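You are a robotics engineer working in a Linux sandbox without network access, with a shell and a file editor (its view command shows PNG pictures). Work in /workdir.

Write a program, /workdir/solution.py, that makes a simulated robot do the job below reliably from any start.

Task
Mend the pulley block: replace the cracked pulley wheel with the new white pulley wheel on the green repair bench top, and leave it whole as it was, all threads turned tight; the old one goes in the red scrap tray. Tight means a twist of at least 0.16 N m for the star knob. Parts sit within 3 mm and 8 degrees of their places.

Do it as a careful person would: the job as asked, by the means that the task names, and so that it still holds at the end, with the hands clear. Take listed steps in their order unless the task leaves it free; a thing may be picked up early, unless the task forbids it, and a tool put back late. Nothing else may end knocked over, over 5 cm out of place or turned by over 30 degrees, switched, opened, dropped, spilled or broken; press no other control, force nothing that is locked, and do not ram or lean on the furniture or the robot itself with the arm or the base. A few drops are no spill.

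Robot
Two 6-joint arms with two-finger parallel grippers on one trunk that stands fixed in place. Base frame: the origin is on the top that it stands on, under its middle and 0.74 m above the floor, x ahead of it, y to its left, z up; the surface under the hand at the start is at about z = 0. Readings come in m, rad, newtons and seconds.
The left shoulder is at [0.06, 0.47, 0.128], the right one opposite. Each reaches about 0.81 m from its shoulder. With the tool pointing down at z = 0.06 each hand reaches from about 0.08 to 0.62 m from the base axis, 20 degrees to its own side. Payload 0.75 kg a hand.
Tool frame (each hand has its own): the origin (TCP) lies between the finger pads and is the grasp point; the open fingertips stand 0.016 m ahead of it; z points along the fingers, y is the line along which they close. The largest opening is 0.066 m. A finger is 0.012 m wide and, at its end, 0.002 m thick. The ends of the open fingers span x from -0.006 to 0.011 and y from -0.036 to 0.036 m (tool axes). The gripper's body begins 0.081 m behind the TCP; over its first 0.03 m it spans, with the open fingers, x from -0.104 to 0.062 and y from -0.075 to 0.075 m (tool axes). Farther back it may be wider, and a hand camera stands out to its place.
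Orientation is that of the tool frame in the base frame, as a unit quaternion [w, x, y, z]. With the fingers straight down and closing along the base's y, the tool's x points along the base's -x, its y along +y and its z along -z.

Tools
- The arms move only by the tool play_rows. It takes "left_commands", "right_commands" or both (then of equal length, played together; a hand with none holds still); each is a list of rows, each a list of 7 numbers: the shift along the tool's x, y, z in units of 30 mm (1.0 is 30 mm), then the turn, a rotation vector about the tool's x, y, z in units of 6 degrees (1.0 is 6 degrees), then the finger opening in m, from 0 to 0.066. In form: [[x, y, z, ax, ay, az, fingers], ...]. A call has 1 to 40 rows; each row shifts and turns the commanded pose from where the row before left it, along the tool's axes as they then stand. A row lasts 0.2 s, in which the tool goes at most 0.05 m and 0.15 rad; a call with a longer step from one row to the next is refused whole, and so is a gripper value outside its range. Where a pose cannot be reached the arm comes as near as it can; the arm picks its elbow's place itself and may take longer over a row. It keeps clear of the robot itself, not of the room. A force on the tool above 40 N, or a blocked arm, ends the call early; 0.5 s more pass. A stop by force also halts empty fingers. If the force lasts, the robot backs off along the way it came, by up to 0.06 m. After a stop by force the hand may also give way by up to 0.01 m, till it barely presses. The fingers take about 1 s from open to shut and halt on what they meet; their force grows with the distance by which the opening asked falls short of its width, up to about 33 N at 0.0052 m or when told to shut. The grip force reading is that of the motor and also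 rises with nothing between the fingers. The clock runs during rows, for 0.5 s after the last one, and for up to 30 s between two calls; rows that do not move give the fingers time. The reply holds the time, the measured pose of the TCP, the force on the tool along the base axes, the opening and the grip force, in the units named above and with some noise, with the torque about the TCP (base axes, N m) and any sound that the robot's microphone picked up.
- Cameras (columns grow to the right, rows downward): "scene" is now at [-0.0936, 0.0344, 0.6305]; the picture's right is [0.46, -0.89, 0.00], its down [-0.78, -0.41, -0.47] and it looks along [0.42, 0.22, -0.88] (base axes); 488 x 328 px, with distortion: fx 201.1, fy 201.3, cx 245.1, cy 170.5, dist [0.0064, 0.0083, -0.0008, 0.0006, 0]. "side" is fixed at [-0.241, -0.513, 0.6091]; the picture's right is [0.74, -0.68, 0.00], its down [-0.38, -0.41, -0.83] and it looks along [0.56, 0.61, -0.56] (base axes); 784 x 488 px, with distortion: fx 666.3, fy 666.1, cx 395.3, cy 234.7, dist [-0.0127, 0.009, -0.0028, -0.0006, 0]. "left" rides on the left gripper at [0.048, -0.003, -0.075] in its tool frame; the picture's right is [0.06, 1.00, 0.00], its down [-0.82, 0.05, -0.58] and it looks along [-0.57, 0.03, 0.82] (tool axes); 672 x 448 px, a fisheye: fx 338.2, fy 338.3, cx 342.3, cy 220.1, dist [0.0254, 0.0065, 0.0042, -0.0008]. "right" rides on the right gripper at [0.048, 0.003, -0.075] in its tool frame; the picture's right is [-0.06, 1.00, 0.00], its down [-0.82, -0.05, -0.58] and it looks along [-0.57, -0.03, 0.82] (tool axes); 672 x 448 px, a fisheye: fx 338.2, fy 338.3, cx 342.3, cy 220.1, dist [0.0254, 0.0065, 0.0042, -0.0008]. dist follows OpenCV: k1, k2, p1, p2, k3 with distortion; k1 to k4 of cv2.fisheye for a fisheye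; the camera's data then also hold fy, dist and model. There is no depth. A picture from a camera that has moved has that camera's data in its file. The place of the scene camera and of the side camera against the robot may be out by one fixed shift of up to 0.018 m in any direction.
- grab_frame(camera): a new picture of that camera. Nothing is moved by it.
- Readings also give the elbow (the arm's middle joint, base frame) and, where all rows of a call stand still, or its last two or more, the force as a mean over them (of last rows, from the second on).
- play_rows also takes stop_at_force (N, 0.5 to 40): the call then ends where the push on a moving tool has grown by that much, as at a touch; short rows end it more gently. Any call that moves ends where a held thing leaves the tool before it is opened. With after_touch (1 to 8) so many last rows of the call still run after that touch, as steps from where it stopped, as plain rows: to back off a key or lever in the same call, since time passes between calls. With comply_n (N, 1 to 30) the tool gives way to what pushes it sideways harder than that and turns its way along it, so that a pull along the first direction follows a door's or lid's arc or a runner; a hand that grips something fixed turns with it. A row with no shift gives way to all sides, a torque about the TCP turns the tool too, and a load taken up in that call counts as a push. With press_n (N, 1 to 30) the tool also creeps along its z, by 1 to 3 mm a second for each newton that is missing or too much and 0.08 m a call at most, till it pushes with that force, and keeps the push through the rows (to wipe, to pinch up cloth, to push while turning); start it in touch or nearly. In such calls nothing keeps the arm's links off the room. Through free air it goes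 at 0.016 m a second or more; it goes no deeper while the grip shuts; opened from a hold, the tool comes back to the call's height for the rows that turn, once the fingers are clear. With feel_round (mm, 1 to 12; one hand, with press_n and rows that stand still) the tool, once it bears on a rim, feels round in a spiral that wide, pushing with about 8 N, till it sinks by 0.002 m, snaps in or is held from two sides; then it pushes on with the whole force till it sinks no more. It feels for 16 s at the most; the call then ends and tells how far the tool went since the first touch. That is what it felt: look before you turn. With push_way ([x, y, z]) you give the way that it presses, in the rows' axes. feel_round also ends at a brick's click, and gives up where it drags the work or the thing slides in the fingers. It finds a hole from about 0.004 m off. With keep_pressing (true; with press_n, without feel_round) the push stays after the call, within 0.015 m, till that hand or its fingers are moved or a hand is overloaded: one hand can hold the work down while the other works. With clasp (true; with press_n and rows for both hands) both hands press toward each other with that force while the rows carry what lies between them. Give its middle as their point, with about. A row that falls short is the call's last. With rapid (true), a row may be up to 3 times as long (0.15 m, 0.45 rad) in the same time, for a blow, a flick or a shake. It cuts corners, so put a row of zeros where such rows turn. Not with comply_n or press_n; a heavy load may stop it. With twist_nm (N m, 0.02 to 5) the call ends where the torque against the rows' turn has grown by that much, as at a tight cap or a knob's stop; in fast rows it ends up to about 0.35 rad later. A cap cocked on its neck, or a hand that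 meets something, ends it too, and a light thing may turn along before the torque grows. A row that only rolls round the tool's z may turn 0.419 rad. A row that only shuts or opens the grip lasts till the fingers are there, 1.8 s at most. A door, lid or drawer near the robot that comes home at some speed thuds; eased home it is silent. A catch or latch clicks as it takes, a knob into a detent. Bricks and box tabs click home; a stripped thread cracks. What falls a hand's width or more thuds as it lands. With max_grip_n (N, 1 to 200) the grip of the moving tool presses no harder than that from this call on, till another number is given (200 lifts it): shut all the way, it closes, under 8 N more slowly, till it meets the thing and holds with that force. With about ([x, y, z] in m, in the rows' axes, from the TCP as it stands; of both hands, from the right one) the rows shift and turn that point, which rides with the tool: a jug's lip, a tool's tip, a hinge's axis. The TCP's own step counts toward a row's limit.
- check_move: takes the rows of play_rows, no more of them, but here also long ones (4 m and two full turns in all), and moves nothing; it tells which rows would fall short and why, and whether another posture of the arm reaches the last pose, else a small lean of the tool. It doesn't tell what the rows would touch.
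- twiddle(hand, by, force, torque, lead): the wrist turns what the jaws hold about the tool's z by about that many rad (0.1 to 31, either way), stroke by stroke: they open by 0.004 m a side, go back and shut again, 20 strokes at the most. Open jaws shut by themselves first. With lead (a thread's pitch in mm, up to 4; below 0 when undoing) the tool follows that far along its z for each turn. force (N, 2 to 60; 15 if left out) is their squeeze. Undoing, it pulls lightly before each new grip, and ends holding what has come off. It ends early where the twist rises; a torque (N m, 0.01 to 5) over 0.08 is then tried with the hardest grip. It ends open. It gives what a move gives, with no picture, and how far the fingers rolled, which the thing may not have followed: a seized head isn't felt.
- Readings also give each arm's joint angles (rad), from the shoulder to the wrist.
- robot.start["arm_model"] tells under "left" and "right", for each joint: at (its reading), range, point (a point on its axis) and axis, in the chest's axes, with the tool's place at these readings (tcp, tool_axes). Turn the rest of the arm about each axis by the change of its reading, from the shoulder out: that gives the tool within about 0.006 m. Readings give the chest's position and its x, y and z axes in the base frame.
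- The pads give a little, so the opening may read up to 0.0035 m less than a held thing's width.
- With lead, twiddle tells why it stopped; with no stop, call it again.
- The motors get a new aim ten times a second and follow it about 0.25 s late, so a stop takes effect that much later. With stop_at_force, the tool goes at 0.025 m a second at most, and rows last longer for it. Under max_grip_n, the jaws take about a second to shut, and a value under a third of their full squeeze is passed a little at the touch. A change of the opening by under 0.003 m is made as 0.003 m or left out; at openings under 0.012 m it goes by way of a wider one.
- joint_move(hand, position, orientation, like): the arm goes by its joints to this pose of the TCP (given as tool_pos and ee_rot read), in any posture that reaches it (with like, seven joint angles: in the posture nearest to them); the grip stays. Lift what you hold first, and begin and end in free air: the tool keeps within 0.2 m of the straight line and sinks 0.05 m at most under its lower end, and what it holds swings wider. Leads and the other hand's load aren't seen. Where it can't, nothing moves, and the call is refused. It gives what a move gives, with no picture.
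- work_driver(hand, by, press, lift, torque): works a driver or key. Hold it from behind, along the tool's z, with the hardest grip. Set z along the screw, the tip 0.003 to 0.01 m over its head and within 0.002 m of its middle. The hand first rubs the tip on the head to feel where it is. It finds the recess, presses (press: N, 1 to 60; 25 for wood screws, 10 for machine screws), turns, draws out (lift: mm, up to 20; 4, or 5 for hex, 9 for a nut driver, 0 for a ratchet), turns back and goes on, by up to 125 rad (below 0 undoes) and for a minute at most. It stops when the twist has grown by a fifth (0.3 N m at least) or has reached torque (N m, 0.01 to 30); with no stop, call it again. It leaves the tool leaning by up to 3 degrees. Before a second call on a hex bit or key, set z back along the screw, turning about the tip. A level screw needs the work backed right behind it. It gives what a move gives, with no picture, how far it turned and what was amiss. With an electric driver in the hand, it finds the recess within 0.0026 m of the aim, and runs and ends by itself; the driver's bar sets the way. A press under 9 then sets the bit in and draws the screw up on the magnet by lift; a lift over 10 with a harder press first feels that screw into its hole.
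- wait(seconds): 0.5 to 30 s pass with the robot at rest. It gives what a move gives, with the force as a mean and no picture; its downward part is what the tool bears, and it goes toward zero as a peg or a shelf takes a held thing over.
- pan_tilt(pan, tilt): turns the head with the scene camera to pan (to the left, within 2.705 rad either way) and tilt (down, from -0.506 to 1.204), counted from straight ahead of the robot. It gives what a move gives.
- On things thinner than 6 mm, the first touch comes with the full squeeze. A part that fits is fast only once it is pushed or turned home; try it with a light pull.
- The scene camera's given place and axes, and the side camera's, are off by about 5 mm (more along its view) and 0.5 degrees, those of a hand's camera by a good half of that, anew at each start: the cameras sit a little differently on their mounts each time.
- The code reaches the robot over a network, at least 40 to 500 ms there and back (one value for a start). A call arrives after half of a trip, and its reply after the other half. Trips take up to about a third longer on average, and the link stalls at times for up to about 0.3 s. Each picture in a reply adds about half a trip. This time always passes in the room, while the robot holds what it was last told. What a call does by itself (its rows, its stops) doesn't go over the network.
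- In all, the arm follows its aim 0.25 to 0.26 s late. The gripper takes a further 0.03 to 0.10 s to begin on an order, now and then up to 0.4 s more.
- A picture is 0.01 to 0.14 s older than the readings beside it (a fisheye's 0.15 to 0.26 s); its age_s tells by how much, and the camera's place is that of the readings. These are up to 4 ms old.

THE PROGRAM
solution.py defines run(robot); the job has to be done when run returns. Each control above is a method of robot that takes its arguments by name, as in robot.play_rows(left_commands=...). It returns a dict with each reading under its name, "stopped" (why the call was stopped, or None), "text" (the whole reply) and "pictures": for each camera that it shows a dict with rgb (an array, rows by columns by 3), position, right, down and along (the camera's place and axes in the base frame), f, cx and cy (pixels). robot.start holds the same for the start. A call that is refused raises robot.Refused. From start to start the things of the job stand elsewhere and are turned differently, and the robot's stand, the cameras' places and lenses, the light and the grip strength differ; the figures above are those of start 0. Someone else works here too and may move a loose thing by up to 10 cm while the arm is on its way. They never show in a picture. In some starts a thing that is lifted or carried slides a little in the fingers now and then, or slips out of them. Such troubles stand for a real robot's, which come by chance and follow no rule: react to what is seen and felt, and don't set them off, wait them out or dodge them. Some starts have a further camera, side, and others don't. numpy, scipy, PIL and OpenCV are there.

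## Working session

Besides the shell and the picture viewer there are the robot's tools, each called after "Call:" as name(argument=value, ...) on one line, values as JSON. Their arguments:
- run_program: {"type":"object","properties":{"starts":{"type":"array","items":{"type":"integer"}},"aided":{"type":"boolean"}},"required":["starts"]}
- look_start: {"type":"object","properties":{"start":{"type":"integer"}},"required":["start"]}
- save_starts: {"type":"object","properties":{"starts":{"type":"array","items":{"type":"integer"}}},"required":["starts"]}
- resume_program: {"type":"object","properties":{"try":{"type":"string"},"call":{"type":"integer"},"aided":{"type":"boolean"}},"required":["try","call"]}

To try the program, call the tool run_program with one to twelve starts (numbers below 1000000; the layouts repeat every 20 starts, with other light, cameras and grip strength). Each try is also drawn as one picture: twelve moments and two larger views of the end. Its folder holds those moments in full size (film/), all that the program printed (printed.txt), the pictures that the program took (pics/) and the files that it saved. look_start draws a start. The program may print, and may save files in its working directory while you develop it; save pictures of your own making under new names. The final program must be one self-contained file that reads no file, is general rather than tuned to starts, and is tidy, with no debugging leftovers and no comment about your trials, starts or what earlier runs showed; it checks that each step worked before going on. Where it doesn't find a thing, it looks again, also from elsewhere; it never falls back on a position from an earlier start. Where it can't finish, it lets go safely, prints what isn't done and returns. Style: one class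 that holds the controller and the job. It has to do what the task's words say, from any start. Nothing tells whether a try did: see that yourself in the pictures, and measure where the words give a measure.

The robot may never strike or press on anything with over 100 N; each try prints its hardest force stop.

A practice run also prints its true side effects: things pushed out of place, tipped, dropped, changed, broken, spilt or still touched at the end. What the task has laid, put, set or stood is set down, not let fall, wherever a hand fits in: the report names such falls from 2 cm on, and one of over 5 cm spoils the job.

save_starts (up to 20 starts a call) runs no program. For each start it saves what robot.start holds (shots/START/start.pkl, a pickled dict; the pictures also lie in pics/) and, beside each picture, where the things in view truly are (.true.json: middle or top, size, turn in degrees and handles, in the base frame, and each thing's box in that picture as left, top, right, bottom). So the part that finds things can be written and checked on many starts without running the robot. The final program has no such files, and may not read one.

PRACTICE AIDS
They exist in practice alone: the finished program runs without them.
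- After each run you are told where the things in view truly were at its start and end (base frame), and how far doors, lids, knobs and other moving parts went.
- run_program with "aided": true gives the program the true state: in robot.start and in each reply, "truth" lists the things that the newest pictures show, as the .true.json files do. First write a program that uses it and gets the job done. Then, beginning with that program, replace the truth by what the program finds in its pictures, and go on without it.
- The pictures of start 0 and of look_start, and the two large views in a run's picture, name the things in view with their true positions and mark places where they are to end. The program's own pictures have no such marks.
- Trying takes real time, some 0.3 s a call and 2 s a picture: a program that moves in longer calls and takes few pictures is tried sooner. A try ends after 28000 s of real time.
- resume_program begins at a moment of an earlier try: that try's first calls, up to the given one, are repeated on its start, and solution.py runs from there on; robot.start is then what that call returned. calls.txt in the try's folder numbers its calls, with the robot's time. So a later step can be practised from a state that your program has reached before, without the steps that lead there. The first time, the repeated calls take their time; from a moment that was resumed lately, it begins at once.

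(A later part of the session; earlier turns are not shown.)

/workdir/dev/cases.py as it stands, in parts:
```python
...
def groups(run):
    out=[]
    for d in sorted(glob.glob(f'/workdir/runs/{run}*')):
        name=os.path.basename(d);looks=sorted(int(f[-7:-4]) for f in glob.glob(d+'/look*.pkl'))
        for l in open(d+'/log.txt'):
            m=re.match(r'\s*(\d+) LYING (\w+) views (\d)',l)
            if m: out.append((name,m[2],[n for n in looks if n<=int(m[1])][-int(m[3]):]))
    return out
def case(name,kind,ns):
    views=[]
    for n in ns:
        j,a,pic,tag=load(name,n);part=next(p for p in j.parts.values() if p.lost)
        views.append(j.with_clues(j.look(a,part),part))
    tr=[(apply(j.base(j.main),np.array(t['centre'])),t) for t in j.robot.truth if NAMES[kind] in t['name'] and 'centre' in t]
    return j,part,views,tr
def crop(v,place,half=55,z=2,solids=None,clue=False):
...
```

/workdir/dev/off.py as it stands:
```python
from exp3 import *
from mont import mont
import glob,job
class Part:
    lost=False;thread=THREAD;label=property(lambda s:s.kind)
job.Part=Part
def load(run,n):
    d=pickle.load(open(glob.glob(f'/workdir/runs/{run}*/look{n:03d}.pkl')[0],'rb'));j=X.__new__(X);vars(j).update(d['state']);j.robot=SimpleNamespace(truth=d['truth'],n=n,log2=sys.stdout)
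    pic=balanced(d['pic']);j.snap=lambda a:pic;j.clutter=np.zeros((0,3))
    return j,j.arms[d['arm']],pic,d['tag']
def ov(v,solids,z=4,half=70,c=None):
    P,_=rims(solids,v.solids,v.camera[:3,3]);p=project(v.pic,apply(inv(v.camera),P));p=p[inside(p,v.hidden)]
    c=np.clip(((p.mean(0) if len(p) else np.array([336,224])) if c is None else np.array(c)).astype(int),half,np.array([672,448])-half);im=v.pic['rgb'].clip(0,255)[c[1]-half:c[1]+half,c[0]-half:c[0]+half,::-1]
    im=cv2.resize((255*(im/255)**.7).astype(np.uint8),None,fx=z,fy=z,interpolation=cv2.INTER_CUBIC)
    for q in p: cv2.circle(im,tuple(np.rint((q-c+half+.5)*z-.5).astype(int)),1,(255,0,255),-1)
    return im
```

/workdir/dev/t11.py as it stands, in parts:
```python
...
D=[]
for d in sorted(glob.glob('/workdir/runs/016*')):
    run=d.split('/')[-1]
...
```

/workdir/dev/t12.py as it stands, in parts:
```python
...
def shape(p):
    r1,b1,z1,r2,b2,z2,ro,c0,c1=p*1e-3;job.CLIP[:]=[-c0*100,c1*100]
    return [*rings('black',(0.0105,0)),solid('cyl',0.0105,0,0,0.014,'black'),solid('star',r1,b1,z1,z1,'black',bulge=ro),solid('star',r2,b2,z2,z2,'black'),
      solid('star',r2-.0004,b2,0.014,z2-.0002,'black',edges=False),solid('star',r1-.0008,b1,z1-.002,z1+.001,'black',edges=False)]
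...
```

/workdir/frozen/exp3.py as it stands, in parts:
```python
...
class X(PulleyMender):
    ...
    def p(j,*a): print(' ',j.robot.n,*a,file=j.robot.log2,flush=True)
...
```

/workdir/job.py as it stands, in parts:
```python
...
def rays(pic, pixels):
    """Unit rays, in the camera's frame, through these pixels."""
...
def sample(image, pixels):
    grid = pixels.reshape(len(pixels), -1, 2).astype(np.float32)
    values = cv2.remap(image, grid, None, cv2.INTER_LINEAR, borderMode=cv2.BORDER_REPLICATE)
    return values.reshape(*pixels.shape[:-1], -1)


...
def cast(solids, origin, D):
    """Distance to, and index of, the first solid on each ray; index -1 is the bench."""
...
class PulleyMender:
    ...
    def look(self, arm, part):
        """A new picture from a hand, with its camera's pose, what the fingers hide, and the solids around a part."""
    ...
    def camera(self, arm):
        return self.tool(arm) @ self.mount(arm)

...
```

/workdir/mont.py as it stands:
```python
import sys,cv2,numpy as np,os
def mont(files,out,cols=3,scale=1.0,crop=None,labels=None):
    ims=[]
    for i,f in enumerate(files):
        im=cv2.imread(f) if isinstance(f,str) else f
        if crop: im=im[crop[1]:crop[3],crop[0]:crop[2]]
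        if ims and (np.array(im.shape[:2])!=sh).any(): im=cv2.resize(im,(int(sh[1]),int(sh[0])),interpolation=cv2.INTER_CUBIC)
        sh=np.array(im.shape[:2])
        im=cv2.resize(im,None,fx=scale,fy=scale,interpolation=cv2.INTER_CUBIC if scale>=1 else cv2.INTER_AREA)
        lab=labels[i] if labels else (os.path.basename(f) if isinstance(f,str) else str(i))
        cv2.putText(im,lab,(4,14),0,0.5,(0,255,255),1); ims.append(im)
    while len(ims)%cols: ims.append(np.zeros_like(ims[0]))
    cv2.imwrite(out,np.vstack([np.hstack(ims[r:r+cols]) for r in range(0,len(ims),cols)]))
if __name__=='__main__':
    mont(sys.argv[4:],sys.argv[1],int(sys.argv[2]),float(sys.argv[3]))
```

Call:
run_program(starts=[73,74,75,76,77,78,79,80], aided=true)

```text
start 73: the program crashed; ended at 704 s after 330 calls; force stops 0; side effects: none; picture: runs/025_start73/film.png
truly, at the start (base frame, m): white pulley wheel middle [0.25, 0.001, 0.037], turned -90.0 degrees; white pulley wheel middle [0.125, 0.037, 0.009], turned 129.0 degrees; cover plate middle [0.25, -0.042, 0.058], turned -90.0 degrees; thick washer middle [0.25, 0.001, 0.066], turned -90.0 degrees; thick washer middle [0.25, -0.085, 0.066], turned -90.0 degrees; star knob middle [0.25, 0.001, 0.084], turned -90.0 degrees; star knob middle [0.25, -0.085, 0.084], turned -90.0 degrees; cracked pulley wheel middle [0.25, -0.085, 0.037], turned -90.0 degrees; red scrap tray top [0.287, -0.265, 0.004], turned -80.0 degrees; axle plate middle [0.25, -0.042, 0.047], turned -90.0 degrees; red scrap tray middle [0.287, -0.265, 0.016], turned -80.0 degrees; tap body middle [0.318, -0.412, 0.032], turned -90.0 degrees; valve stem middle [0.23, -0.387, 0.041], turned -90.0 degrees; valve stem middle [0.23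, -0.432, 0.041], turned -90.0 degrees; pulley leaflet middle [0.558, -0.109, 0.133], turned -87.0 degrees; black gasket middle [0.23, -0.474, 0.039], turned -90.0 degrees
truly, at the end (base frame, m): brass spacer middle [0.249, 0.001, 0.05], turned -92.0 degrees; white pulley wheel middle [0.249, 0.001, 0.037], turned -93.0 degrees; brass spacer middle [0.249, -0.085, 0.05], turned -90.0 degrees; white pulley wheel middle [0.125, 0.037, 0.009], turned 129.0 degrees; cover plate middle [0.302, -0.041, 0.004], turned -89.0 degrees; thick washer middle [0.172, -0.287, 0.004], turned 90.0 degrees; thick washer middle [0.075, -0.167, 0.004], turned -135.0 degrees; star knob middle [0.148, -0.204, 0.014], turned 151.0 degrees; star knob middle [0.147, -0.119, 0.014], turned -15.0 degrees; cracked pulley wheel middle [0.249, -0.085, 0.037], turned -90.0 degrees; red scrap tray top [0.287, -0.265, 0.004], turned -80.0 degrees; axle plate middle [0.25, -0.042, 0.047], turned -90.0 degrees; red scrap tray middle [0.287, -0.265, 0.016], turned -80.0 degrees; pulley leaflet middle [0.558, -0.109, 0.133], turned -87.0 degrees; valve stem middle [0.23, -0.387, 0.041], turned -90.0 degrees; tap body middle [0.318, -0.412, 0.032], turned -90.0 degrees
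truly, parts that move: yellow welcome box lid flap turns from 90 (shut) to 0 (open) degrees: 0 at the start, 0 to 0 on the way, 0 at the end; yellow welcome box right lid wing turns from 90 (shut) to 0 (open) degrees: 0 at the start, 0 to 0 on the way, 0 at the end
Trying again, because the knob slipped out of the fingers.
Trying again, because the washer slipped out of the fingers.
Trying again, because the washer slipped out of the fingers.
Trying again, because the cover slipped out of the fingers.
Trying again, because the right arm was stopped in row 4 (right hand): the force on the tool changed by as much as was asked; the commanded pose now lies on the row's line, as far along as the tool got.
Trying again, because the right arm was stopped in row 4 (right hand): the force on the tool changed by as much as was asked; the commanded pose now lies on the row's line, as far along as the tool got.
Trying again, because the fingers did not get down round the cover.
Trying again, because the fingers did not get down round the cover.
Traceback (most recent call last):
  File "solution.py", line 8, in run
    drops(j,np.flatnonzero(np.random.default_rng(seed+1).random(14)<0.6),seed,0.035,0.085)
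    ~~~~~^^^^^^^^^^^^^^^^^^^^^^^^^^^^^^^^^^^^^^^^^^^^^^^^^^^^^^^^^^^^^^^^^^^^^^^^^^^^^^^^^
  File "/workdir/frozen/drop.py", line 31, in drops
    j.persist(step,part)
    ~~~~~~~~~^^^^^^^^^^^
  File "/workdir/frozen/exp3.py", line 40, in persist
    super().persist(step,*part);j.done=getattr(j,'done',-1)+1
    ~~~~~~~~~~~~~~~^^^^^^^^^^^^
  File "/workdir/frozen/job.py", line 1757, in persist
    raise RuntimeError('that went wrong five times')
RuntimeError: that went wrong five times

start 74: the program ran to its end; ended at 1219 s after 660 calls; force stops 0; side effects: none; picture: runs/025_start74/film.png
truly, at the start (base frame, m): white pulley wheel middle [0.25, 0.1, 0.037], turned -90.0 degrees; white pulley wheel middle [0.184, 0.261, 0.009], turned -53.0 degrees; cover plate middle [0.25, 0.057, 0.058], turned -90.0 degrees; thick washer middle [0.25, 0.1, 0.066], turned -90.0 degrees; thick washer middle [0.25, 0.014, 0.066], turned -90.0 degrees; star knob middle [0.25, 0.1, 0.084], turned -90.0 degrees; star knob middle [0.25, 0.014, 0.084], turned -90.0 degrees; cracked pulley wheel middle [0.25, 0.015, 0.037], turned -90.0 degrees; red scrap tray top [0.254, -0.143, 0.004], turned -99.0 degrees; axle plate middle [0.25, 0.057, 0.047], turned -90.0 degrees; red scrap tray middle [0.254, -0.143, 0.016], turned -99.0 degrees; pulley leaflet middle [0.493, -0.023, 0.133], turned -99.0 degrees; valve stem middle [0.23, -0.288, 0.041], turned -90.0 degrees; tap body middle [0.318, -0.312, 0.032], turned -90.0 degrees; valve stem middle [0.23, -0.333, 0.041], turned -90.0 degrees; black gasket middle [0.23, -0.374, 0.039], turned -90.0 degrees
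truly, at the end (base frame, m): white pulley wheel middle [0.25, 0.101, 0.037], turned -89.0 degrees; white pulley wheel middle [0.25, 0.014, 0.037], turned -84.0 degrees; cover plate middle [0.25, 0.057, 0.058], turned 90.0 degrees; thick washer middle [0.251, 0.1, 0.066], turned 28.0 degrees; thick washer middle [0.25, 0.014, 0.066], turned -59.0 degrees; star knob middle [0.25, 0.101, 0.084], turned 147.0 degrees; star knob middle [0.25, 0.015, 0.084], turned -96.0 degrees; cracked pulley wheel middle [0.251, -0.145, 0.013], turned -120.0 degrees; red scrap tray top [0.254, -0.143, 0.004], turned -99.0 degrees; black gasket middle [0.23, -0.416, 0.039], turned -90.0 degrees; black gasket middle [0.23, -0.374, 0.039], turned -90.0 degrees; tap body middle [0.318, -0.392, 0.032], turned -90.0 degrees; valve stem middle [0.23, -0.333, 0.041], turned -90.0 degrees; tap body middle [0.318, -0.312, 0.032], turned -90.0 degrees; valve stem middle [0.23, -0.288, 0.041], turned -90.0 degrees; red scrap tray middle [0.254, -0.143, 0.016], turned -99.0 degrees
truly, parts that move: yellow welcome box lid flap turns from 90 (shut) to 0 (open) degrees: 0 at the start, 0 to 0 on the way, 0 at the end
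Trying again, because the knob slipped out of the fingers.
Trying again, because the knob slipped out of the fingers.
Trying again, because the washer slipped out of the fingers.
Trying again, because the cover slipped out of the fingers.
Trying again, because the cracked wheel slipped out of the fingers.
Trying again, because the spacer slipped out of the fingers.
Trying again, because the washer slipped out of the fingers.
Trying again, because the knob slipped out of the fingers.

start 75: the program crashed; ended at 2454 s after 1175 calls; force stops 0; side effects: none; picture: runs/025_start75/film.png
truly, at the start (base frame, m): white pulley wheel middle [0.25, 0.0, 0.037], turned -90.0 degrees; white pulley wheel middle [0.115, 0.176, 0.009], turned 48.0 degrees; cover plate middle [0.25, -0.043, 0.058], turned -90.0 degrees; thick washer middle [0.25, 0.0, 0.066], turned -90.0 degrees; thick washer middle [0.25, -0.086, 0.066], turned -90.0 degrees; star knob middle [0.25, 0.0, 0.084], turned -90.0 degrees; star knob middle [0.25, -0.086, 0.084], turned -90.0 degrees; cracked pulley wheel middle [0.25, -0.085, 0.037], turned -90.0 degrees; red scrap tray top [0.256, -0.242, 0.004], turned -92.0 degrees; axle plate middle [0.25, -0.043, 0.047], turned -90.0 degrees; pulley leaflet middle [0.466, 0.001, 0.133], turned -93.0 degrees; tap body middle [0.318, -0.412, 0.032], turned -90.0 degrees; valve stem middle [0.23, -0.388, 0.041], turned -90.0 degrees; red scrap tray middle [0.256, -0.242, 0.016], turned -92.0 degrees; valve stem middle [0.23, -0.433, 0.041], turned -90.0 degrees; black gasket middle [0.23, -0.474, 0.039], turned -90.0 degrees
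truly, at the end (base frame, m): brass spacer middle [0.25, 0.0, 0.05], turned -90.0 degrees; white pulley wheel middle [0.251, 0.0, 0.037], turned -90.0 degrees; brass spacer middle [0.097, -0.204, 0.012], turned -162.0 degrees; white pulley wheel middle [0.251, -0.086, 0.037], turned 49.0 degrees; cover plate middle [0.112, -0.206, 0.004], turned -90.0 degrees; thick washer middle [0.185, -0.118, 0.004], turned -150.0 degrees; thick washer middle [0.177, 0.031, 0.004], turned 159.0 degrees; star knob middle [0.027, -0.168, 0.014], turned 120.0 degrees; star knob middle [0.135, 0.062, 0.014], turned -90.0 degrees; cracked pulley wheel middle [0.257, -0.243, 0.013], turned -137.0 degrees; red scrap tray top [0.256, -0.242, 0.004], turned -92.0 degrees; valve stem middle [0.23, -0.388, 0.041], turned -90.0 degrees; tap body middle [0.318, -0.412, 0.032], turned -90.0 degrees; valve stem middle [0.23, -0.433, 0.041], turned -90.0 degrees; red scrap tray middle [0.256, -0.242, 0.016], turned -92.0 degrees; black gasket middle [0.23, -0.474, 0.039], turned -90.0 degrees
truly, parts that move: yellow welcome box lid flap turns from 90 (shut) to 0 (open) degrees: 0 at the start, 0 to 0 on the way, 0 at the end; yellow welcome box right lid wing turns from 90 (shut) to 0 (open) degrees: 0 at the start, 0 to 0 on the way, 0 at the end; yellow welcome box lid turns from 90 (shut) to 0 (open) degrees: 0 at the start, 0 to 0 on the way, 0 at the end
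Trying again, because the knob slipped out of the fingers.
Trying again, because the knob slipped out of the fingers.
/workdir/frozen/job.py:1319: RuntimeWarning: invalid value encountered in arccos
  askew = max(np.arccos(-axis @ G[:3, 2]), 0.7) + 0.2 * abs(lean) + 2 * abs(axis @ G[:3, 1])
Trying again, because the washer slipped out of the fingers.
Trying again, because the cover slipped out of the fingers.
Trying again, because the spacer slipped out of the fingers.
Trying again, because the spacer is nowhere to be seen.
Trying again, because the spacer is nowhere to be seen.
Trying again, because the spacer is nowhere to be seen.
Trying again, because the spacer is nowhere to be seen.
Traceback (most recent call last):
  File "solution.py", line 8, in run
    drops(j,np.flatnonzero(np.random.default_rng(seed+1).random(14)<0.6),seed,0.035,0.085)
    ~~~~~^^^^^^^^^^^^^^^^^^^^^^^^^^^^^^^^^^^^^^^^^^^^^^^^^^^^^^^^^^^^^^^^^^^^^^^^^^^^^^^^^
  File "/workdir/frozen/drop.py", line 31, in drops
    j.persist(step,part)
    ~~~~~~~~~^^^^^^^^^^^
  File "/workdir/frozen/exp3.py", line 40, in persist
    super().persist(step,*part);j.done=getattr(j,'done',-1)+1
    ~~~~~~~~~~~~~~~^^^^^^^^^^^^
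  File "/workdir/frozen/job.py", line 1757, in persist
    raise RuntimeError('that went wrong five times')
RuntimeError: that went wrong five times

start 76: the program crashed; ended at 2054 s after 950 calls; force stops 0; side effects: none; picture: runs/025_start76/film.png
truly, at the start (base frame, m): white pulley wheel middle [0.25, 0.1, 0.037], turned -90.0 degrees; white pulley wheel middle [0.168, 0.225, 0.009], turned -134.0 degrees; cover plate middle [0.25, 0.057, 0.058], turned -90.0 degrees; thick washer middle [0.25, 0.1, 0.066], turned -90.0 degrees; thick washer middle [0.25, 0.014, 0.066], turned -90.0 degrees; star knob middle [0.25, 0.1, 0.084], turned -90.0 degrees; star knob middle [0.25, 0.014, 0.084], turned -90.0 degrees; cracked pulley wheel middle [0.25, 0.015, 0.037], turned -90.0 degrees; red scrap tray top [0.212, -0.184, 0.004], turned -81.0 degrees; axle plate middle [0.25, 0.057, 0.047], turned -90.0 degrees; pulley leaflet middle [0.482, 0.024, 0.133], turned -83.0 degrees; red scrap tray middle [0.212, -0.184, 0.016], turned -81.0 degrees; tap body middle [0.318, -0.312, 0.032], turned -90.0 degrees; valve stem middle [0.23, -0.288, 0.041], turned -90.0 degrees; valve stem middle [0.23, -0.333, 0.041], turned -90.0 degrees; black gasket middle [0.23, -0.374, 0.039], turned -90.0 degrees
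truly, at the end (base frame, m): brass spacer middle [0.251, 0.1, 0.05], turned -89.0 degrees; white pulley wheel middle [0.251, 0.1, 0.037], turned -91.0 degrees; brass spacer middle [0.204, 0.052, 0.004], turned -35.0 degrees; white pulley wheel middle [0.168, 0.225, 0.009], turned -134.0 degrees; cover plate middle [0.1, 0.11, 0.004], turned -45.0 degrees; thick washer middle [0.074, 0.23, 0.004], turned -90.0 degrees; thick washer middle [0.316, 0.291, 0.004], turned -147.0 degrees; star knob middle [0.256, 0.244, 0.014], turned -150.0 degrees; star knob middle [0.16, -0.056, 0.014], turned 60.0 degrees; cracked pulley wheel middle [0.251, 0.014, 0.037], turned -90.0 degrees; red scrap tray top [0.212, -0.184, 0.004], turned -81.0 degrees; axle plate middle [0.25, 0.057, 0.047], turned -90.0 degrees; black gasket middle [0.23, -0.374, 0.039], turned -90.0 degrees; black gasket middle [0.23, -0.416, 0.039], turned -90.0 degrees; tap body middle [0.318, -0.392, 0.032], turned -90.0 degrees; valve stem middle [0.23, -0.333, 0.041], turned -90.0 degrees
truly, parts that move: yellow welcome box lid flap turns from 90 (shut) to 0 (open) degrees: 0 at the start, 0 to 0 on the way, 0 at the end
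Trying again, because the knob slipped out of the fingers.
Trying again, because the washer slipped out of the fingers.
Trying again, because the washer slipped out of the fingers.
Trying again, because the cover slipped out of the fingers.
Trying again, because the cover slipped out of the fingers.
Trying again, because the spacer slipped out of the fingers.
Trying again, because the spacer is nowhere to be seen.
Trying again, because the spacer is nowhere to be seen.
Trying again, because the spacer is nowhere to be seen.
Trying again, because the spacer is nowhere to be seen.
Traceback (most recent call last):
  File "solution.py", line 8, in run
    drops(j,np.flatnonzero(np.random.default_rng(seed+1).random(14)<0.6),seed,0.035,0.085)
    ~~~~~^^^^^^^^^^^^^^^^^^^^^^^^^^^^^^^^^^^^^^^^^^^^^^^^^^^^^^^^^^^^^^^^^^^^^^^^^^^^^^^^^
  File "/workdir/frozen/drop.py", line 31, in drops
    j.persist(step,part)
    ~~~~~~~~~^^^^^^^^^^^
  File "/workdir/frozen/exp3.py", line 40, in persist
    super().persist(step,*part);j.done=getattr(j,'done',-1)+1
    ~~~~~~~~~~~~~~~^^^^^^^^^^^^
  File "/workdir/frozen/job.py", line 1757, in persist
    raise RuntimeError('that went wrong five times')
RuntimeError: that went wrong five times

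start 77: the program crashed; ended at 488 s after 247 calls; force stops 0; side effects: none; picture: runs/025_start77/film.png
truly, at the start (base frame, m): white pulley wheel middle [0.25, 0.101, 0.037], turned -90.0 degrees; white pulley wheel middle [0.251, 0.299, 0.009], turned -77.0 degrees; cover plate middle [0.25, 0.058, 0.058], turned -90.0 degrees; thick washer middle [0.25, 0.101, 0.066], turned -90.0 degrees; thick washer middle [0.25, 0.015, 0.066], turned -90.0 degrees; star knob middle [0.25, 0.101, 0.084], turned -90.0 degrees; star knob middle [0.25, 0.015, 0.084], turned -90.0 degrees; cracked pulley wheel middle [0.25, 0.015, 0.037], turned -90.0 degrees; red scrap tray top [0.303, -0.159, 0.004], turned -113.0 degrees; red scrap tray middle [0.303, -0.159, 0.016], turned -113.0 degrees; axle plate middle [0.25, 0.058, 0.047], turned -90.0 degrees; valve stem middle [0.23, -0.287, 0.041], turned -90.0 degrees; tap body middle [0.318, -0.312, 0.032], turned -90.0 degrees; valve stem middle [0.23, -0.332, 0.041], turned -90.0 degrees; pulley leaflet middle [0.546, -0.081, 0.133], turned -91.0 degrees; black gasket middle [0.23, -0.374, 0.039], turned -90.0 degrees
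truly, at the end (base frame, m): brass spacer middle [0.249, 0.101, 0.05], turned -90.0 degrees; white pulley wheel middle [0.249, 0.101, 0.037], turned -90.0 degrees; brass spacer middle [0.249, 0.015, 0.05], turned -87.0 degrees; white pulley wheel middle [0.251, 0.299, 0.009], turned -77.0 degrees; cover plate middle [0.303, 0.058, 0.004], turned -90.0 degrees; thick washer middle [0.329, 0.196, 0.004], turned -30.0 degrees; thick washer middle [0.172, 0.183, 0.004], turned -39.0 degrees; star knob middle [0.148, 0.099, 0.014], turned 59.0 degrees; star knob middle [0.149, -0.022, 0.014], turned 60.0 degrees; cracked pulley wheel middle [0.249, 0.015, 0.037], turned -87.0 degrees; red scrap tray top [0.303, -0.159, 0.004], turned -113.0 degrees; axle plate middle [0.249, 0.058, 0.047], turned -90.0 degrees; black gasket middle [0.23, -0.374, 0.039], turned -90.0 degrees; black gasket middle [0.23, -0.416, 0.039], turned -90.0 degrees; tap body middle [0.318, -0.392, 0.032], turned -90.0 degrees; valve stem middle [0.23, -0.332, 0.041], turned -90.0 degrees
truly, parts that move: yellow welcome box lid flap turns from 90 (shut) to 0 (open) degrees: 0 at the start, 0 to 0 on the way, 0 at the end
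Trying again, because the washer slipped out of the fingers.
Trying again, because the washer slipped out of the fingers.
Trying again, because the cover slipped out of the fingers.
Trying again, because the fingers did not get down round the cover.
Trying again, because the left arm was stopped in row 3 (left hand): the force on the tool changed by as much as was asked; the commanded pose now lies on the row's line, as far along as the tool got.
Trying again, because the left arm was stopped in row 3 (left hand): the force on the tool changed by as much as was asked; the commanded pose now lies on the row's line, as far along as the tool got.
Trying again, because the fingers did not get down round the cover.
Traceback (most recent call last):
  File "solution.py", line 8, in run
    drops(j,np.flatnonzero(np.random.default_rng(seed+1).random(14)<0.6),seed,0.035,0.085)
    ~~~~~^^^^^^^^^^^^^^^^^^^^^^^^^^^^^^^^^^^^^^^^^^^^^^^^^^^^^^^^^^^^^^^^^^^^^^^^^^^^^^^^^
  File "/workdir/frozen/drop.py", line 31, in drops
    j.persist(step,part)
    ~~~~~~~~~^^^^^^^^^^^
  File "/workdir/frozen/exp3.py", line 40, in persist
    super().persist(step,*part);j.done=getattr(j,'done',-1)+1
    ~~~~~~~~~~~~~~~^^^^^^^^^^^^
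  File "/workdir/frozen/job.py", line 1757, in persist
    raise RuntimeError('that went wrong five times')
RuntimeError: that went wrong five times

start 78: the program crashed; ended at 1849 s after 820 calls; force stops 0; side effects: none; picture: runs/025_start78/film.png
truly, at the start (base frame, m): white pulley wheel middle [0.25, 0.101, 0.037], turned -90.0 degrees; white pulley wheel middle [0.151, 0.051, 0.009], turned 104.0 degrees; cover plate middle [0.25, 0.058, 0.058], turned -90.0 degrees; thick washer middle [0.25, 0.101, 0.066], turned -90.0 degrees; thick washer middle [0.25, 0.015, 0.066], turned -90.0 degrees; star knob middle [0.25, 0.101, 0.084], turned -90.0 degrees; star knob middle [0.25, 0.015, 0.084], turned -90.0 degrees; cracked pulley wheel middle [0.25, 0.015, 0.037], turned -90.0 degrees; red scrap tray top [0.163, -0.184, 0.004], turned -76.0 degrees; axle plate middle [0.25, 0.058, 0.047], turned -90.0 degrees; tap body middle [0.318, -0.312, 0.032], turned -90.0 degrees; valve stem middle [0.23, -0.287, 0.041], turned -90.0 degrees; red scrap tray middle [0.163, -0.184, 0.016], turned -76.0 degrees; pulley leaflet middle [0.584, 0.182, 0.133], turned -90.0 degrees; valve stem middle [0.23, -0.332, 0.041], turned -90.0 degrees; black gasket middle [0.23, -0.374, 0.039], turned -90.0 degrees
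truly, at the end (base frame, m): brass spacer middle [0.25, 0.1, 0.05], turned -94.0 degrees; white pulley wheel middle [0.25, 0.1, 0.037], turned -90.0 degrees; brass spacer middle [0.249, 0.035, 0.05], turned -91.0 degrees; white pulley wheel middle [0.151, 0.051, 0.009], turned 104.0 degrees; cover plate middle [0.364, 0.062, 0.004], turned -90.0 degrees; thick washer middle [0.197, 0.219, 0.004], turned -177.0 degrees; thick washer middle [0.161, -0.045, 0.004], turned 0.0 degrees; star knob middle [0.328, 0.217, 0.014], turned -30.0 degrees; star knob middle [0.138, 0.157, 0.014], turned -30.0 degrees; cracked pulley wheel middle [0.25, 0.014, 0.037], turned -90.0 degrees; red scrap tray top [0.163, -0.184, 0.004], turned -76.0 degrees; valve stem middle [0.23, -0.287, 0.041], turned -90.0 degrees; valve stem middle [0.23, -0.332, 0.041], turned -90.0 degrees; red scrap tray middle [0.163, -0.184, 0.016], turned -76.0 degrees; black gasket middle [0.23, -0.374, 0.039], turned -90.0 degrees; tap body middle [0.318, -0.312, 0.032], turned -90.0 degrees
Trying again, because the washer slipped out of the fingers.
Trying again, because the cover slipped out of the fingers.
Trying again, because the spacer slipped out of the fingers.
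Trying again, because the spacer is nowhere to be seen.
Trying again, because the spacer is nowhere to be seen.
Trying again, because the spacer is nowhere to be seen.
Trying again, because the spacer is nowhere to be seen.
Traceback (most recent call last):
  File "solution.py", line 8, in run
    drops(j,np.flatnonzero(np.random.default_rng(seed+1).random(14)<0.6),seed,0.035,0.085)
    ~~~~~^^^^^^^^^^^^^^^^^^^^^^^^^^^^^^^^^^^^^^^^^^^^^^^^^^^^^^^^^^^^^^^^^^^^^^^^^^^^^^^^^
  File "/workdir/frozen/drop.py", line 31, in drops
    j.persist(step,part)
    ~~~~~~~~~^^^^^^^^^^^
  File "/workdir/frozen/exp3.py", line 40, in persist
    super().persist(step,*part);j.done=getattr(j,'done',-1)+1
    ~~~~~~~~~~~~~~~^^^^^^^^^^^^
  File "/workdir/frozen/job.py", line 1757, in persist
    raise RuntimeError('that went wrong five times')
RuntimeError: that went wrong five times

start 79: the program ran to its end; ended at 1388 s after 708 calls; force stops 0; side effects: none; picture: runs/025_start79/film.png
truly, at the start (base frame, m): white pulley wheel middle [0.25, 0.151, 0.037], turned -90.0 degrees; white pulley wheel middle [0.336, 0.299, 0.009], turned -7.0 degrees; cover plate middle [0.25, 0.108, 0.058], turned -90.0 degrees; thick washer middle [0.25, 0.151, 0.066], turned -90.0 degrees; thick washer middle [0.25, 0.065, 0.066], turned -90.0 degrees; star knob middle [0.25, 0.151, 0.084], turned -90.0 degrees; star knob middle [0.25, 0.065, 0.084], turned -90.0 degrees; cracked pulley wheel middle [0.25, 0.065, 0.037], turned -90.0 degrees; red scrap tray top [0.132, -0.128, 0.004], turned -80.0 degrees; axle plate middle [0.25, 0.108, 0.047], turned -90.0 degrees; pulley leaflet middle [0.554, 0.016, 0.133], turned -84.0 degrees; red scrap tray middle [0.132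, -0.128, 0.016], turned -80.0 degrees; valve stem middle [0.23, -0.237, 0.041], turned -90.0 degrees; tap body middle [0.318, -0.262, 0.032], turned -90.0 degrees; valve stem middle [0.23, -0.282, 0.041], turned -90.0 degrees; black gasket middle [0.23, -0.324, 0.039], turned -90.0 degrees
truly, at the end (base frame, m): white pulley wheel middle [0.251, 0.151, 0.037], turned -90.0 degrees; white pulley wheel middle [0.25, 0.065, 0.037], turned -67.0 degrees; cover plate middle [0.25, 0.108, 0.058], turned -90.0 degrees; thick washer middle [0.25, 0.151, 0.066], turned -88.0 degrees; thick washer middle [0.25, 0.065, 0.066], turned -123.0 degrees; star knob middle [0.25, 0.151, 0.084], turned 31.0 degrees; star knob middle [0.25, 0.065, 0.084], turned 87.0 degrees; cracked pulley wheel middle [0.131, -0.129, 0.013], turned -15.0 degrees; red scrap tray top [0.132, -0.128, 0.004], turned -80.0 degrees; black gasket middle [0.23, -0.366, 0.039], turned -90.0 degrees; black gasket middle [0.23, -0.324, 0.039], turned -90.0 degrees; tap body middle [0.318, -0.342, 0.032], turned -90.0 degrees; valve stem middle [0.23, -0.282, 0.041], turned -90.0 degrees; tap body middle [0.318, -0.262, 0.032], turned -90.0 degrees; valve stem middle [0.23, -0.237, 0.041], turned -90.0 degrees; axle plate middle [0.25, 0.108, 0.047], turned -90.0 degrees
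truly, parts that move: yellow welcome box lid flap turns from 90 (shut) to 0 (open) degrees: 0 at the start, 0 to 0 on the way, 0 at the end
Trying again, because the knob slipped out of the fingers.
Trying again, because the knob slipped out of the fingers.
Trying again, because the washer slipped out of the fingers.
Trying again, because the washer slipped out of the fingers.
Trying again, because the cracked wheel slipped out of the fingers.
Trying again, because the cover slipped out of the fingers.
Trying again, because the washer slipped out of the fingers.
Trying again, because the washer slipped out of the fingers.
Trying again, because the knob slipped out of the fingers.
Trying again, because the knob slipped out of the fingers.
Trying again, because a knob sits askew in the fingers.

start 80: the program ran to its end; ended at 1172 s after 565 calls; force stops 0; side effects: none; picture: runs/025_start80/film.png
truly, at the start (base frame, m): white pulley wheel middle [0.25, 0.1, 0.037], turned -90.0 degrees; white pulley wheel middle [0.175, 0.279, 0.009], turned 71.0 degrees; cover plate middle [0.25, 0.057, 0.058], turned -90.0 degrees; thick washer middle [0.25, 0.1, 0.066], turned -90.0 degrees; thick washer middle [0.25, 0.014, 0.066], turned -90.0 degrees; star knob middle [0.25, 0.1, 0.084], turned -90.0 degrees; star knob middle [0.25, 0.014, 0.084], turned -90.0 degrees; cracked pulley wheel middle [0.25, 0.015, 0.037], turned -90.0 degrees; red scrap tray top [0.174, -0.145, 0.004], turned -79.0 degrees; pulley leaflet middle [0.513, -0.055, 0.133], turned -86.0 degrees; axle plate middle [0.25, 0.057, 0.047], turned -90.0 degrees; red scrap tray middle [0.174, -0.145, 0.016], turned -79.0 degrees; tap body middle [0.318, -0.312, 0.032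], turned -90.0 degrees; valve stem middle [0.23, -0.288, 0.041], turned -90.0 degrees; valve stem middle [0.23, -0.333, 0.041], turned -90.0 degrees; black gasket middle [0.23, -0.374, 0.039], turned -90.0 degrees
truly, at the end (base frame, m): white pulley wheel middle [0.25, 0.101, 0.037], turned -90.0 degrees; white pulley wheel middle [0.249, 0.015, 0.037], turned 24.0 degrees; cover plate middle [0.25, 0.058, 0.058], turned -90.0 degrees; thick washer middle [0.25, 0.101, 0.066], turned -83.0 degrees; thick washer middle [0.25, 0.015, 0.066], turned -69.0 degrees; star knob middle [0.25, 0.101, 0.084], turned -89.0 degrees; star knob middle [0.25, 0.015, 0.084], turned 144.0 degrees; cracked pulley wheel middle [0.173, -0.143, 0.013], turned -105.0 degrees; red scrap tray top [0.174, -0.145, 0.004], turned -79.0 degrees; black gasket middle [0.23, -0.374, 0.039], turned -90.0 degrees; black gasket middle [0.23, -0.416, 0.039], turned -90.0 degrees; tap body middle [0.318, -0.392, 0.032], turned -90.0 degrees; valve stem middle [0.23, -0.333, 0.041], turned -90.0 degrees; tap body middle [0.318, -0.312, 0.032], turned -90.0 degrees; valve stem middle [0.23, -0.288, 0.041], turned -90.0 degrees; red scrap tray middle [0.174, -0.145, 0.016], turned -79.0 degrees
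Trying again, because the knob slipped out of the fingers.
Trying again, because the spacer slipped out of the fingers.
Trying again, because the cracked wheel slipped out of the fingers.
Trying again, because the new wheel slipped out of the fingers.
Trying again, because the spacer slipped out of the fingers.
Trying again, because the washer slipped out of the fingers.
Trying again, because the washer slipped out of the fingers.
Trying again, because the knob slipped out of the fingers.
Trying again, because the knob slipped out of the fingers.
```

```bash
cd /workdir; for s in 73 77; do echo == $s; awk '/DROP cover/{f=1} f' runs/025_start$s/log.txt | grep -E "DROP|LYING|FOUND|FAILED|places|stands|stray|tipped|ROOM|LOST|locate" | sed 's/  */ /g' | cut -c1-150 | head -14; done; for s in 75 76 78; do echo == $s; tac runs/025_start$s/log.txt | awk '{print} /DROP spacer/{exit}' | tac | grep -E "DROP|LYING|FOUND|FAILED|places|stands|stray|tipped|ROOM|LOST|locate" | sed 's/  */ /g' | cut -c1-150 | head -14; done
```

```text
== 73
 258 DROP cover 68
 259 LOST cover [96.62 3.61 58.42] stopped: the held thing left the tool (test)
 267 places 3 [[41.0, -17.0, 4.0], [48.0, 95.0, 4.0]]
 273 LYING cover views 3 overlap 0.50 middle [51.12 0.61 7. ] tilt 0 az 0 low 3.0 cpu 0.9 TRUTH [([64, -5, 4], 0)]
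 273 stands True [0.79, 0.69, 0.67]
 273 NO ROOM cover [51.06 1.75 0.27]
 276 picked stray, lean 1 tcp [51.14 6.9 36.44] w 0.0518 F [-2.2, -4.3, -1.5] q6 -0.53
 276 SEARCH FAILED the right arm was stopped in row 4 (right hand): the force on the tool changed by as much as was asked; the commanded pose now lies
 285 places 3 [[37.0, -19.0, 10.0], [72.0, 86.0, 10.0]]
 285 LYING cover views 3 overlap 0.55 middle [51.31 1. 7. ] tilt 0 az 0 low 3.0 cpu 0.9 TRUTH [([64, -5, 4], 0)]
 285 stands True [0.61, 0.64, 0.84]
 285 NO ROOM cover [51.66 1.83 -0.33]
 288 picked stray, lean 0 tcp [50.95 6.54 36.4 ] w 0.0518 F [-2.7, -5.2, -0.5] q6 -0.53
 288 SEARCH FAILED the right arm was stopped in row 4 (right hand): the force on the tool changed by as much as was asked; the commanded pose now lies
== 77
 159 DROP cover 64
 160 LOST cover [96.59 -1.12 54.59] stopped: the held thing left the tool (test)
 168 places 3 [[41.0, -15.0, 4.0], [76.0, 90.0, 4.0], [-22.0, -106.0, 4.0]]
 174 LYING cover views 3 overlap 0.57 middle [51.84 1.13 7. ] tilt 0 az 0 low 3.0 cpu 1.3 TRUTH [([50, -3, 5], 0)]
 174 stands True [0.75, 0.6, 0.59]
 174 NO ROOM cover [52.29 -1.15 0.03]
 186 picked stray, lean 1 tcp [52.02 -5.46 35.92] w 0.0531 F [-6.3, 11.8, 33.3] q6 -0.55
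 186 SEARCH FAILED the fingers did not get down round the cover [([50, -3, 5], 0)]
 195 places 3 [[38.0, -22.0, 10.0], [73.0, 83.0, 10.0], [-25.0, -113.0, 4.0]]
 195 LYING cover views 3 overlap 0.57 middle [50.29 1.1 10. ] tilt 0 az 0 low 6.0 cpu 1.4 TRUTH [([50, -3, 5], 0)]
 195 stands False [0.6, 0.59, 0.66]
 202 picked stray, lean 18 tcp [51.36 -2.93 38.27] w 0.0511 F [-0.7, 1.3, -0.9] q6 -0.76
 202 SEARCH FAILED the left arm was stopped in row 3 (left hand): the force on the tool changed by as much as was asked; the commanded pose now lies o
 211 places 3 [[36.0, -27.0, 4.0], [71.0, 78.0, 10.0], [-27.0, -118.0, 4.0]]
== 75
 512 DROP spacer 68
 513 LOST spacer [-123.29 -140.12 38.65] stopped: the held thing left the tool (test)
 522 places 3 [[-10.0, -73.0, 34.0], [-138.0, -106.0, 22.0], [-138.0, -229.0, 22.0]]
 528 LYING spacer views 3 overlap 0.22 middle [ -6.29 -83.8 36. ] tilt 90 az -130 low 26.4 cpu 0.1 TRUTH [([4, 43, 51], 0), ([-149, -161, 14], 0)]
 534 LYING spacer views 3 overlap 0.22 middle [-138.05 -146.4 18. ] tilt 0 az 0 low 14.1 cpu 0.1 TRUTH [([4, 43, 51], 0), ([-149, -161, 14], 0)]
 540 LYING spacer views 3 overlap 0.22 middle [-138.05 -187.96 16. ] tilt 0 az 0 low 12.1 cpu 0.1 TRUTH [([4, 43, 51], 0), ([-149, -161, 14], 0)]
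 543 places 1 [[0.0, -84.0, 4.0], [-30.0, -74.0, 58.0], [-36.0, 74.0, 76.0]]
 549 LYING spacer views 3 overlap 0.24 middle [-11.39 -82.61 27. ] tilt 0 az 0 low 23.1 cpu 0.1 TRUTH [([4, 43, 51], 0), ([-149, -161, 14], 0)]
 555 LYING spacer views 3 overlap 0.26 middle [ -1.97 -85.19 38. ] tilt 38 az -107 low 28.9 cpu 0.1 TRUTH [([4, 43, 51], 0), ([-149, -161, 14], 0)]
 561 LYING spacer views 3 overlap 0.19 middle [-11.95 77.08 28. ] tilt 0 az 0 low 24.1 cpu 0.1 TRUTH [([4, 43, 51], 0), ([-149, -161, 14], 0)]
 567 places 3 [[0.0, 0.0, 34.0], [-2.0, -82.0, 4.0], [20.0, 49.0, 16.0]]
 567 LYING spacer views 3 overlap 0.21 middle [-2.25 3. 34. ] tilt 0 az 0 low 30.1 cpu 0.1 TRUTH [([4, 43, 51], 0), ([-149, -161, 14], 0)]
 573 LYING spacer views 3 overlap 0.22 middle [ -5.25 -86.08 26. ] tilt 90 az -84 low 16.4 cpu 0.1 TRUTH [([4, 43, 51], 0), ([-149, -161, 14], 0)]
 579 LYING spacer views 3 overlap 0.26 middle [ 0.66 3.56 33. ] tilt 0 az 0 low 29.1 cpu 0.1 TRUTH [([4, 43, 51], 0), ([-149, -161, 14], 0)]
== 76
 291 DROP spacer 58
 292 LOST spacer [-7.51 20.25 90.43] stopped: the held thing left the tool (test)
 301 places 3 [[-4.0, -3.0, 28.0], [-35.0, -227.0, 22.0], [-96.0, 7.0, 22.0]]
 301 LYING spacer views 3 overlap 0.31 middle [-6.48 -2.71 28. ] tilt 0 az 0 low 24.1 cpu 0.1 TRUTH [([-6, 35, 52], 0), ([-54, -12, 6], 0)]
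 308 LYING spacer views 3 overlap 0.25 middle [ 3.5 -212.96 5. ] tilt 0 az 0 low 1.0 cpu 0.1 TRUTH [([-6, 35, 52], 0), ([-54, -12, 6], 0)]
 315 LYING spacer views 3 overlap 0.23 middle [-135.29 39.93 22. ] tilt 0 az 0 low 18.1 cpu 0.1 TRUTH [([-6, 35, 52], 0), ([-54, -12, 6], 0)]
 318 places 1 [[-43.0, -5.0, 4.0], [2.0, 84.0, 4.0], [-26.0, 71.0, 58.0]]
 324 LYING spacer views 3 overlap 0.31 middle [-6.28 -3.56 23. ] tilt 0 az 0 low 19.0 cpu 0.1 TRUTH [([-6, 35, 52], 0), ([-54, -12, 6], 0)]
 330 LYING spacer views 3 overlap 0.18 middle [-10.36 81.16 28. ] tilt 90 az -124 low 18.4 cpu 0.1 TRUTH [([-6, 35, 52], 0), ([-54, -12, 6], 0)]
 336 LYING spacer views 3 overlap 0.20 middle [-6.33 84.44 28. ] tilt 90 az -58 low 18.4 cpu 0.1 TRUTH [([-6, 35, 52], 0), ([-54, -12, 6], 0)]
 342 places 3 [[-2.0, 0.0, 34.0], [-92.0, 0.0, 16.0], [-23.0, -248.0, 4.0]]
 342 LYING spacer views 3 overlap 0.28 middle [-1.64 1.5 36. ] tilt 0 az 0 low 32.1 cpu 0.1 TRUTH [([-6, 35, 52], 0), ([-54, -12, 6], 0)]
 348 LYING spacer views 3 overlap 0.24 middle [-130.45 36.08 22. ] tilt 0 az 0 low 18.0 cpu 0.1 TRUTH [([-6, 35, 52], 0), ([-54, -12, 6], 0)]
 355 LYING spacer views 3 overlap 0.29 middle [ 13.12 -277.16 5. ] tilt 0 az 0 low 1.0 cpu 0.1 TRUTH [([-6, 35, 52], 0), ([-54, -12, 6], 0)]
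== 78
 178 DROP spacer 59
 179 LOST spacer [ 3.17 24.49 88.59] stopped: the held thing left the tool (test)
 188 places 3 [[-2.0, -0.0, 34.0], [-3.0, 80.0, 4.0], [105.0, -15.0, 16.0]]
 188 LYING spacer views 3 overlap 0.32 middle [-1.75 0.64 33. ] tilt 0 az 0 low 29.1 cpu 0.1 TRUTH [([-1, 44, 52], 0), ([-1, -21, 52], 0)]
 194 LYING spacer views 3 overlap 0.25 middle [-4. 82.83 30. ] tilt 90 az -104 low 20.4 cpu 0.1 TRUTH [([-1, 44, 52], 0), ([-1, -21, 52], 0)]
 200 LYING spacer views 3 overlap 0.24 middle [111.55 -52.73 16. ] tilt 0 az 0 low 12.1 cpu 0.1 TRUTH [([-1, 44, 52], 0), ([-1, -21, 52], 0)]
 203 places 1 [[2.0, 84.0, 4.0], [-26.0, 71.0, 58.0], [13.0, -87.0, 4.0]]
 209 LYING spacer views 3 overlap 0.23 middle [-9.61 83.69 28. ] tilt 90 az -101 low 18.4 cpu 0.1 TRUTH [([-1, 44, 52], 0), ([-1, -21, 52], 0)]
 215 LYING spacer views 3 overlap 0.24 middle [-7.36 82.94 31. ] tilt 90 az -101 low 21.4 cpu 0.1 TRUTH [([-1, 44, 52], 0), ([-1, -21, 52], 0)]
 221 LYING spacer views 3 overlap 0.28 middle [ 9.7 -82.14 21. ] tilt 0 az 0 low 17.1 cpu 0.1 TRUTH [([-1, 44, 52], 0), ([-1, -21, 52], 0)]
 227 places 3 [[-2.0, -2.0, 28.0], [-3.0, 82.0, 4.0], [-52.0, -246.0, 10.0]]
 227 LYING spacer views 3 overlap 0.33 middle [-3.14 -0.89 28. ] tilt 0 az 0 low 24.1 cpu 0.1 TRUTH [([-1, 44, 52], 0), ([-1, -21, 52], 0)]
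 233 LYING spacer views 3 overlap 0.24 middle [-3.14 82.8 32. ] tilt 90 az -104 low 22.4 cpu 0.1 TRUTH [([-1, 44, 52], 0), ([-1, -21, 52], 0)]
 240 LYING spacer views 3 overlap 0.24 middle [ -32.1 -272.99 7. ] tilt 0 az 0 low 3.0 cpu 0.1 TRUTH [([-1, 44, 52], 0), ([-1, -21, 52], 0)]
```

```bash
cd /workdir/dev && cat > t_v.py <<'E'
from cases import *
rows=[]
for name,kind,ns,c in eval(sys.argv[1]):
    j,part,views,tr=case(name,kind,ns);c=np.array(c)*1e-3
    rows.append(np.hstack([crop(v,c,int(sys.argv[2]),int(sys.argv[3])) for v in views]+[crop(v,c,int(sys.argv[2]),int(sys.argv[3]),clue=True) for v in views]))
cv2.imwrite('/workdir/view/a.png',np.vstack(rows))
E
python t_v.py "[('025_start75','spacer',[518,520,522],(-149,-161,14)),('025_start76','spacer',[297,299,301],(-45,-5,6)),('025_start78','spacer',[184,186,188],(0,-21,50)),('025_start77','cover',[170,172,174],(51,0,4))]" 110 1
```

```text
(no output)
```

View /workdir/view/a.png

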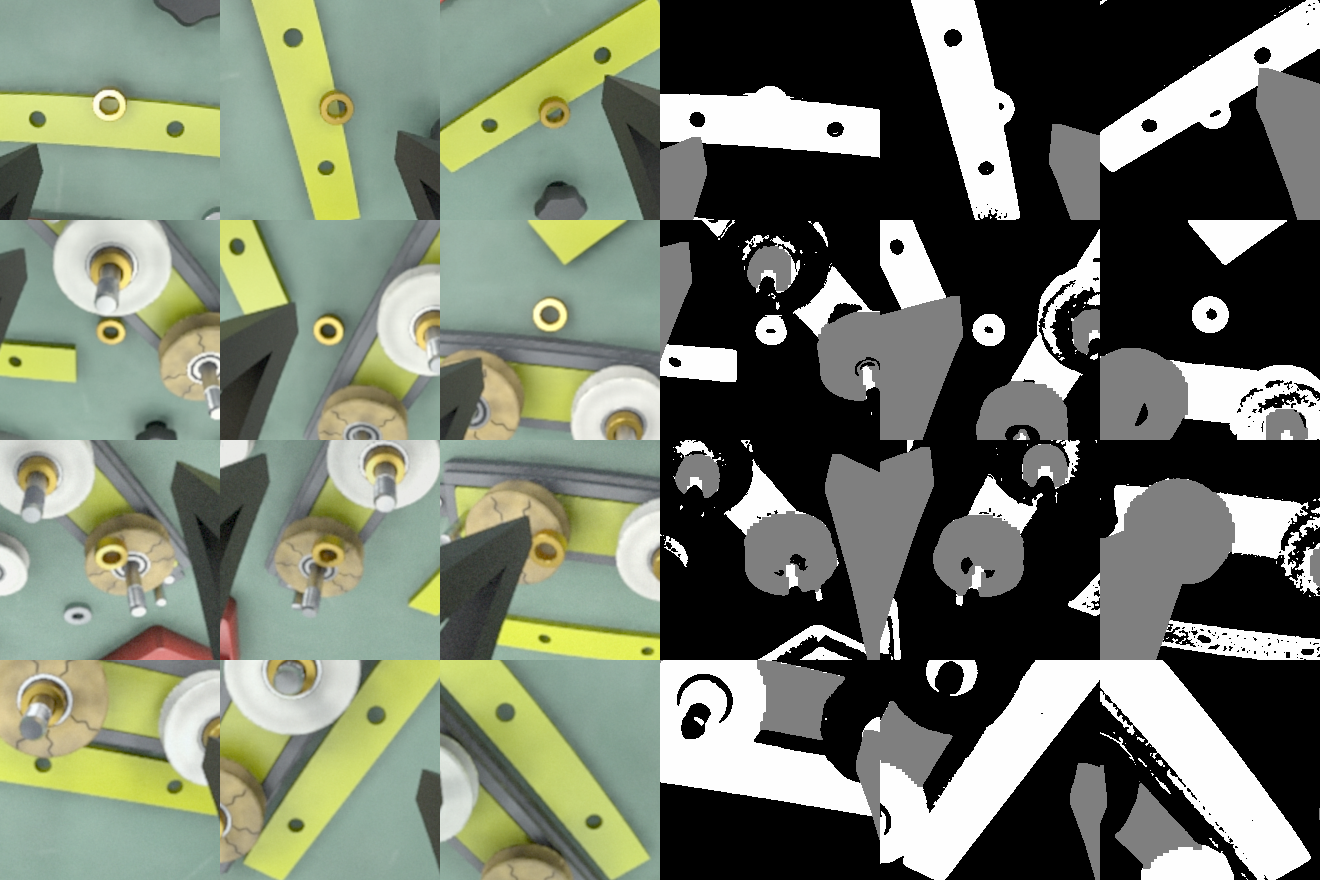

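```bash
cd /workdir/dev && cat > t_col.py <<'E'
from off import *
import os,collections,random
random.seed(0);A=collections.defaultdict(list);M=collections.defaultdict(list)
for d in sorted(glob.glob('/workdir/runs/025*')+glob.glob('/workdir/runs/016*')):
    name=os.path.basename(d);fs=sorted(int(f.split('look')[-1][:-4]) for f in glob.glob(d+'/look*.pkl'));fs=[n for n in fs if 27<n<300]
    for n in random.sample(fs,8):
        try: j,a,pic,tag=load(name,n)
        except Exception: continue
        if a.held or any(p.lost for p in j.parts.values()): continue
        v=j.look(a,None);g=np.mgrid[1:448:3,1:672:3][::-1];D=rays(pic,g.reshape(2,-1).T)@v.camera[:3,:3].T
        dep,who=cast(v.solids,v.camera[:3,3],D);mat=np.array([s.material for s in v.solids]+[0])[who].reshape(g.shape[1:])
        near=(dep<0.3).reshape(mat.shape)&~v.hidden[1::3,1::3]
        for m,k in enumerate(MATERIALS):
            mask=cv2.erode((mat==m).astype(np.uint8),np.ones((2,2) if k in('brass','steel') else (3,3)))>0
            t=pic['tint'][1::3,1::3][mask&near]
            if len(t)>15: A[k].append(t[np.random.randint(len(t),size=100)]);M[k].append(np.median(t,0))
for k in MATERIALS:
    t=np.vstack(A[k]);print(k.ljust(7),len(A[k]),'nominal',TINTS[MATERIALS.index(k)],'p10',np.percentile(t,10,0),'med',np.median(t,0),'p90',np.percentile(t,90,0),'sd of medians',np.std(M[k],0))
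E
python t_col.py
```

```text
bench   52 nominal [0.12 0.24 1.7 ] p10 [0.1  0.11 1.63] med [0.12 0.23 1.71] p90 [0.14 0.25 1.76] sd of medians [0.   0.   0.01]
lime    50 nominal [1.05 0.12 1.7 ] p10 [0.6  0.08 1.62] med [0.78 0.1  1.78] p90 [1.   0.12 1.84] sd of medians [0.13 0.01 0.06]
cradle  50 nominal [-0.09  0.    1.55] p10 [-0.05  0.03  1.41] med [-0.03  0.05  1.58] p90 [-0.    0.09  1.67] sd of medians [0.01 0.01 0.07]
black   26 nominal [-0.05  0.    1.5 ] p10 [-0.03  0.01  1.28] med [-0.01  0.03  1.53] p90 [0.05 0.11 1.62] sd of medians [0.02 0.02 0.09]
white   37 nominal [0.01 0.   1.92] p10 [0.03 0.   1.69] med [0.05 0.02 1.84] p90 [0.08 0.04 1.95] sd of medians [0.01 0.01 0.07]
brown   35 nominal [ 0.49 -0.31  1.66] p10 [ 0.2  -0.2   1.43] med [ 0.33 -0.13  1.68] p90 [ 0.39 -0.08  1.8 ] sd of medians [0.03 0.02 0.08]
brass   21 nominal [ 0.6  -0.39  1.67] p10 [ 0.42 -0.29  1.44] med [ 0.67 -0.22  1.62] p90 [0.86 0.02 1.84] sd of medians [0.09 0.07 0.09]
steel   46 nominal [-0.03  0.    1.84] p10 [-0.02  0.01  1.55] med [0.04 0.04 1.72] p90 [0.49 0.15 1.94] sd of medians [0.11 0.03 0.1 ]
red     32 nominal [ 0.   -1.17  1.66] p10 [ 0.02 -1.06  1.35] med [ 0.07 -0.83  1.49] p90 [ 0.1  -0.26  1.69] sd of medians [0.02 0.11 0.07]
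```

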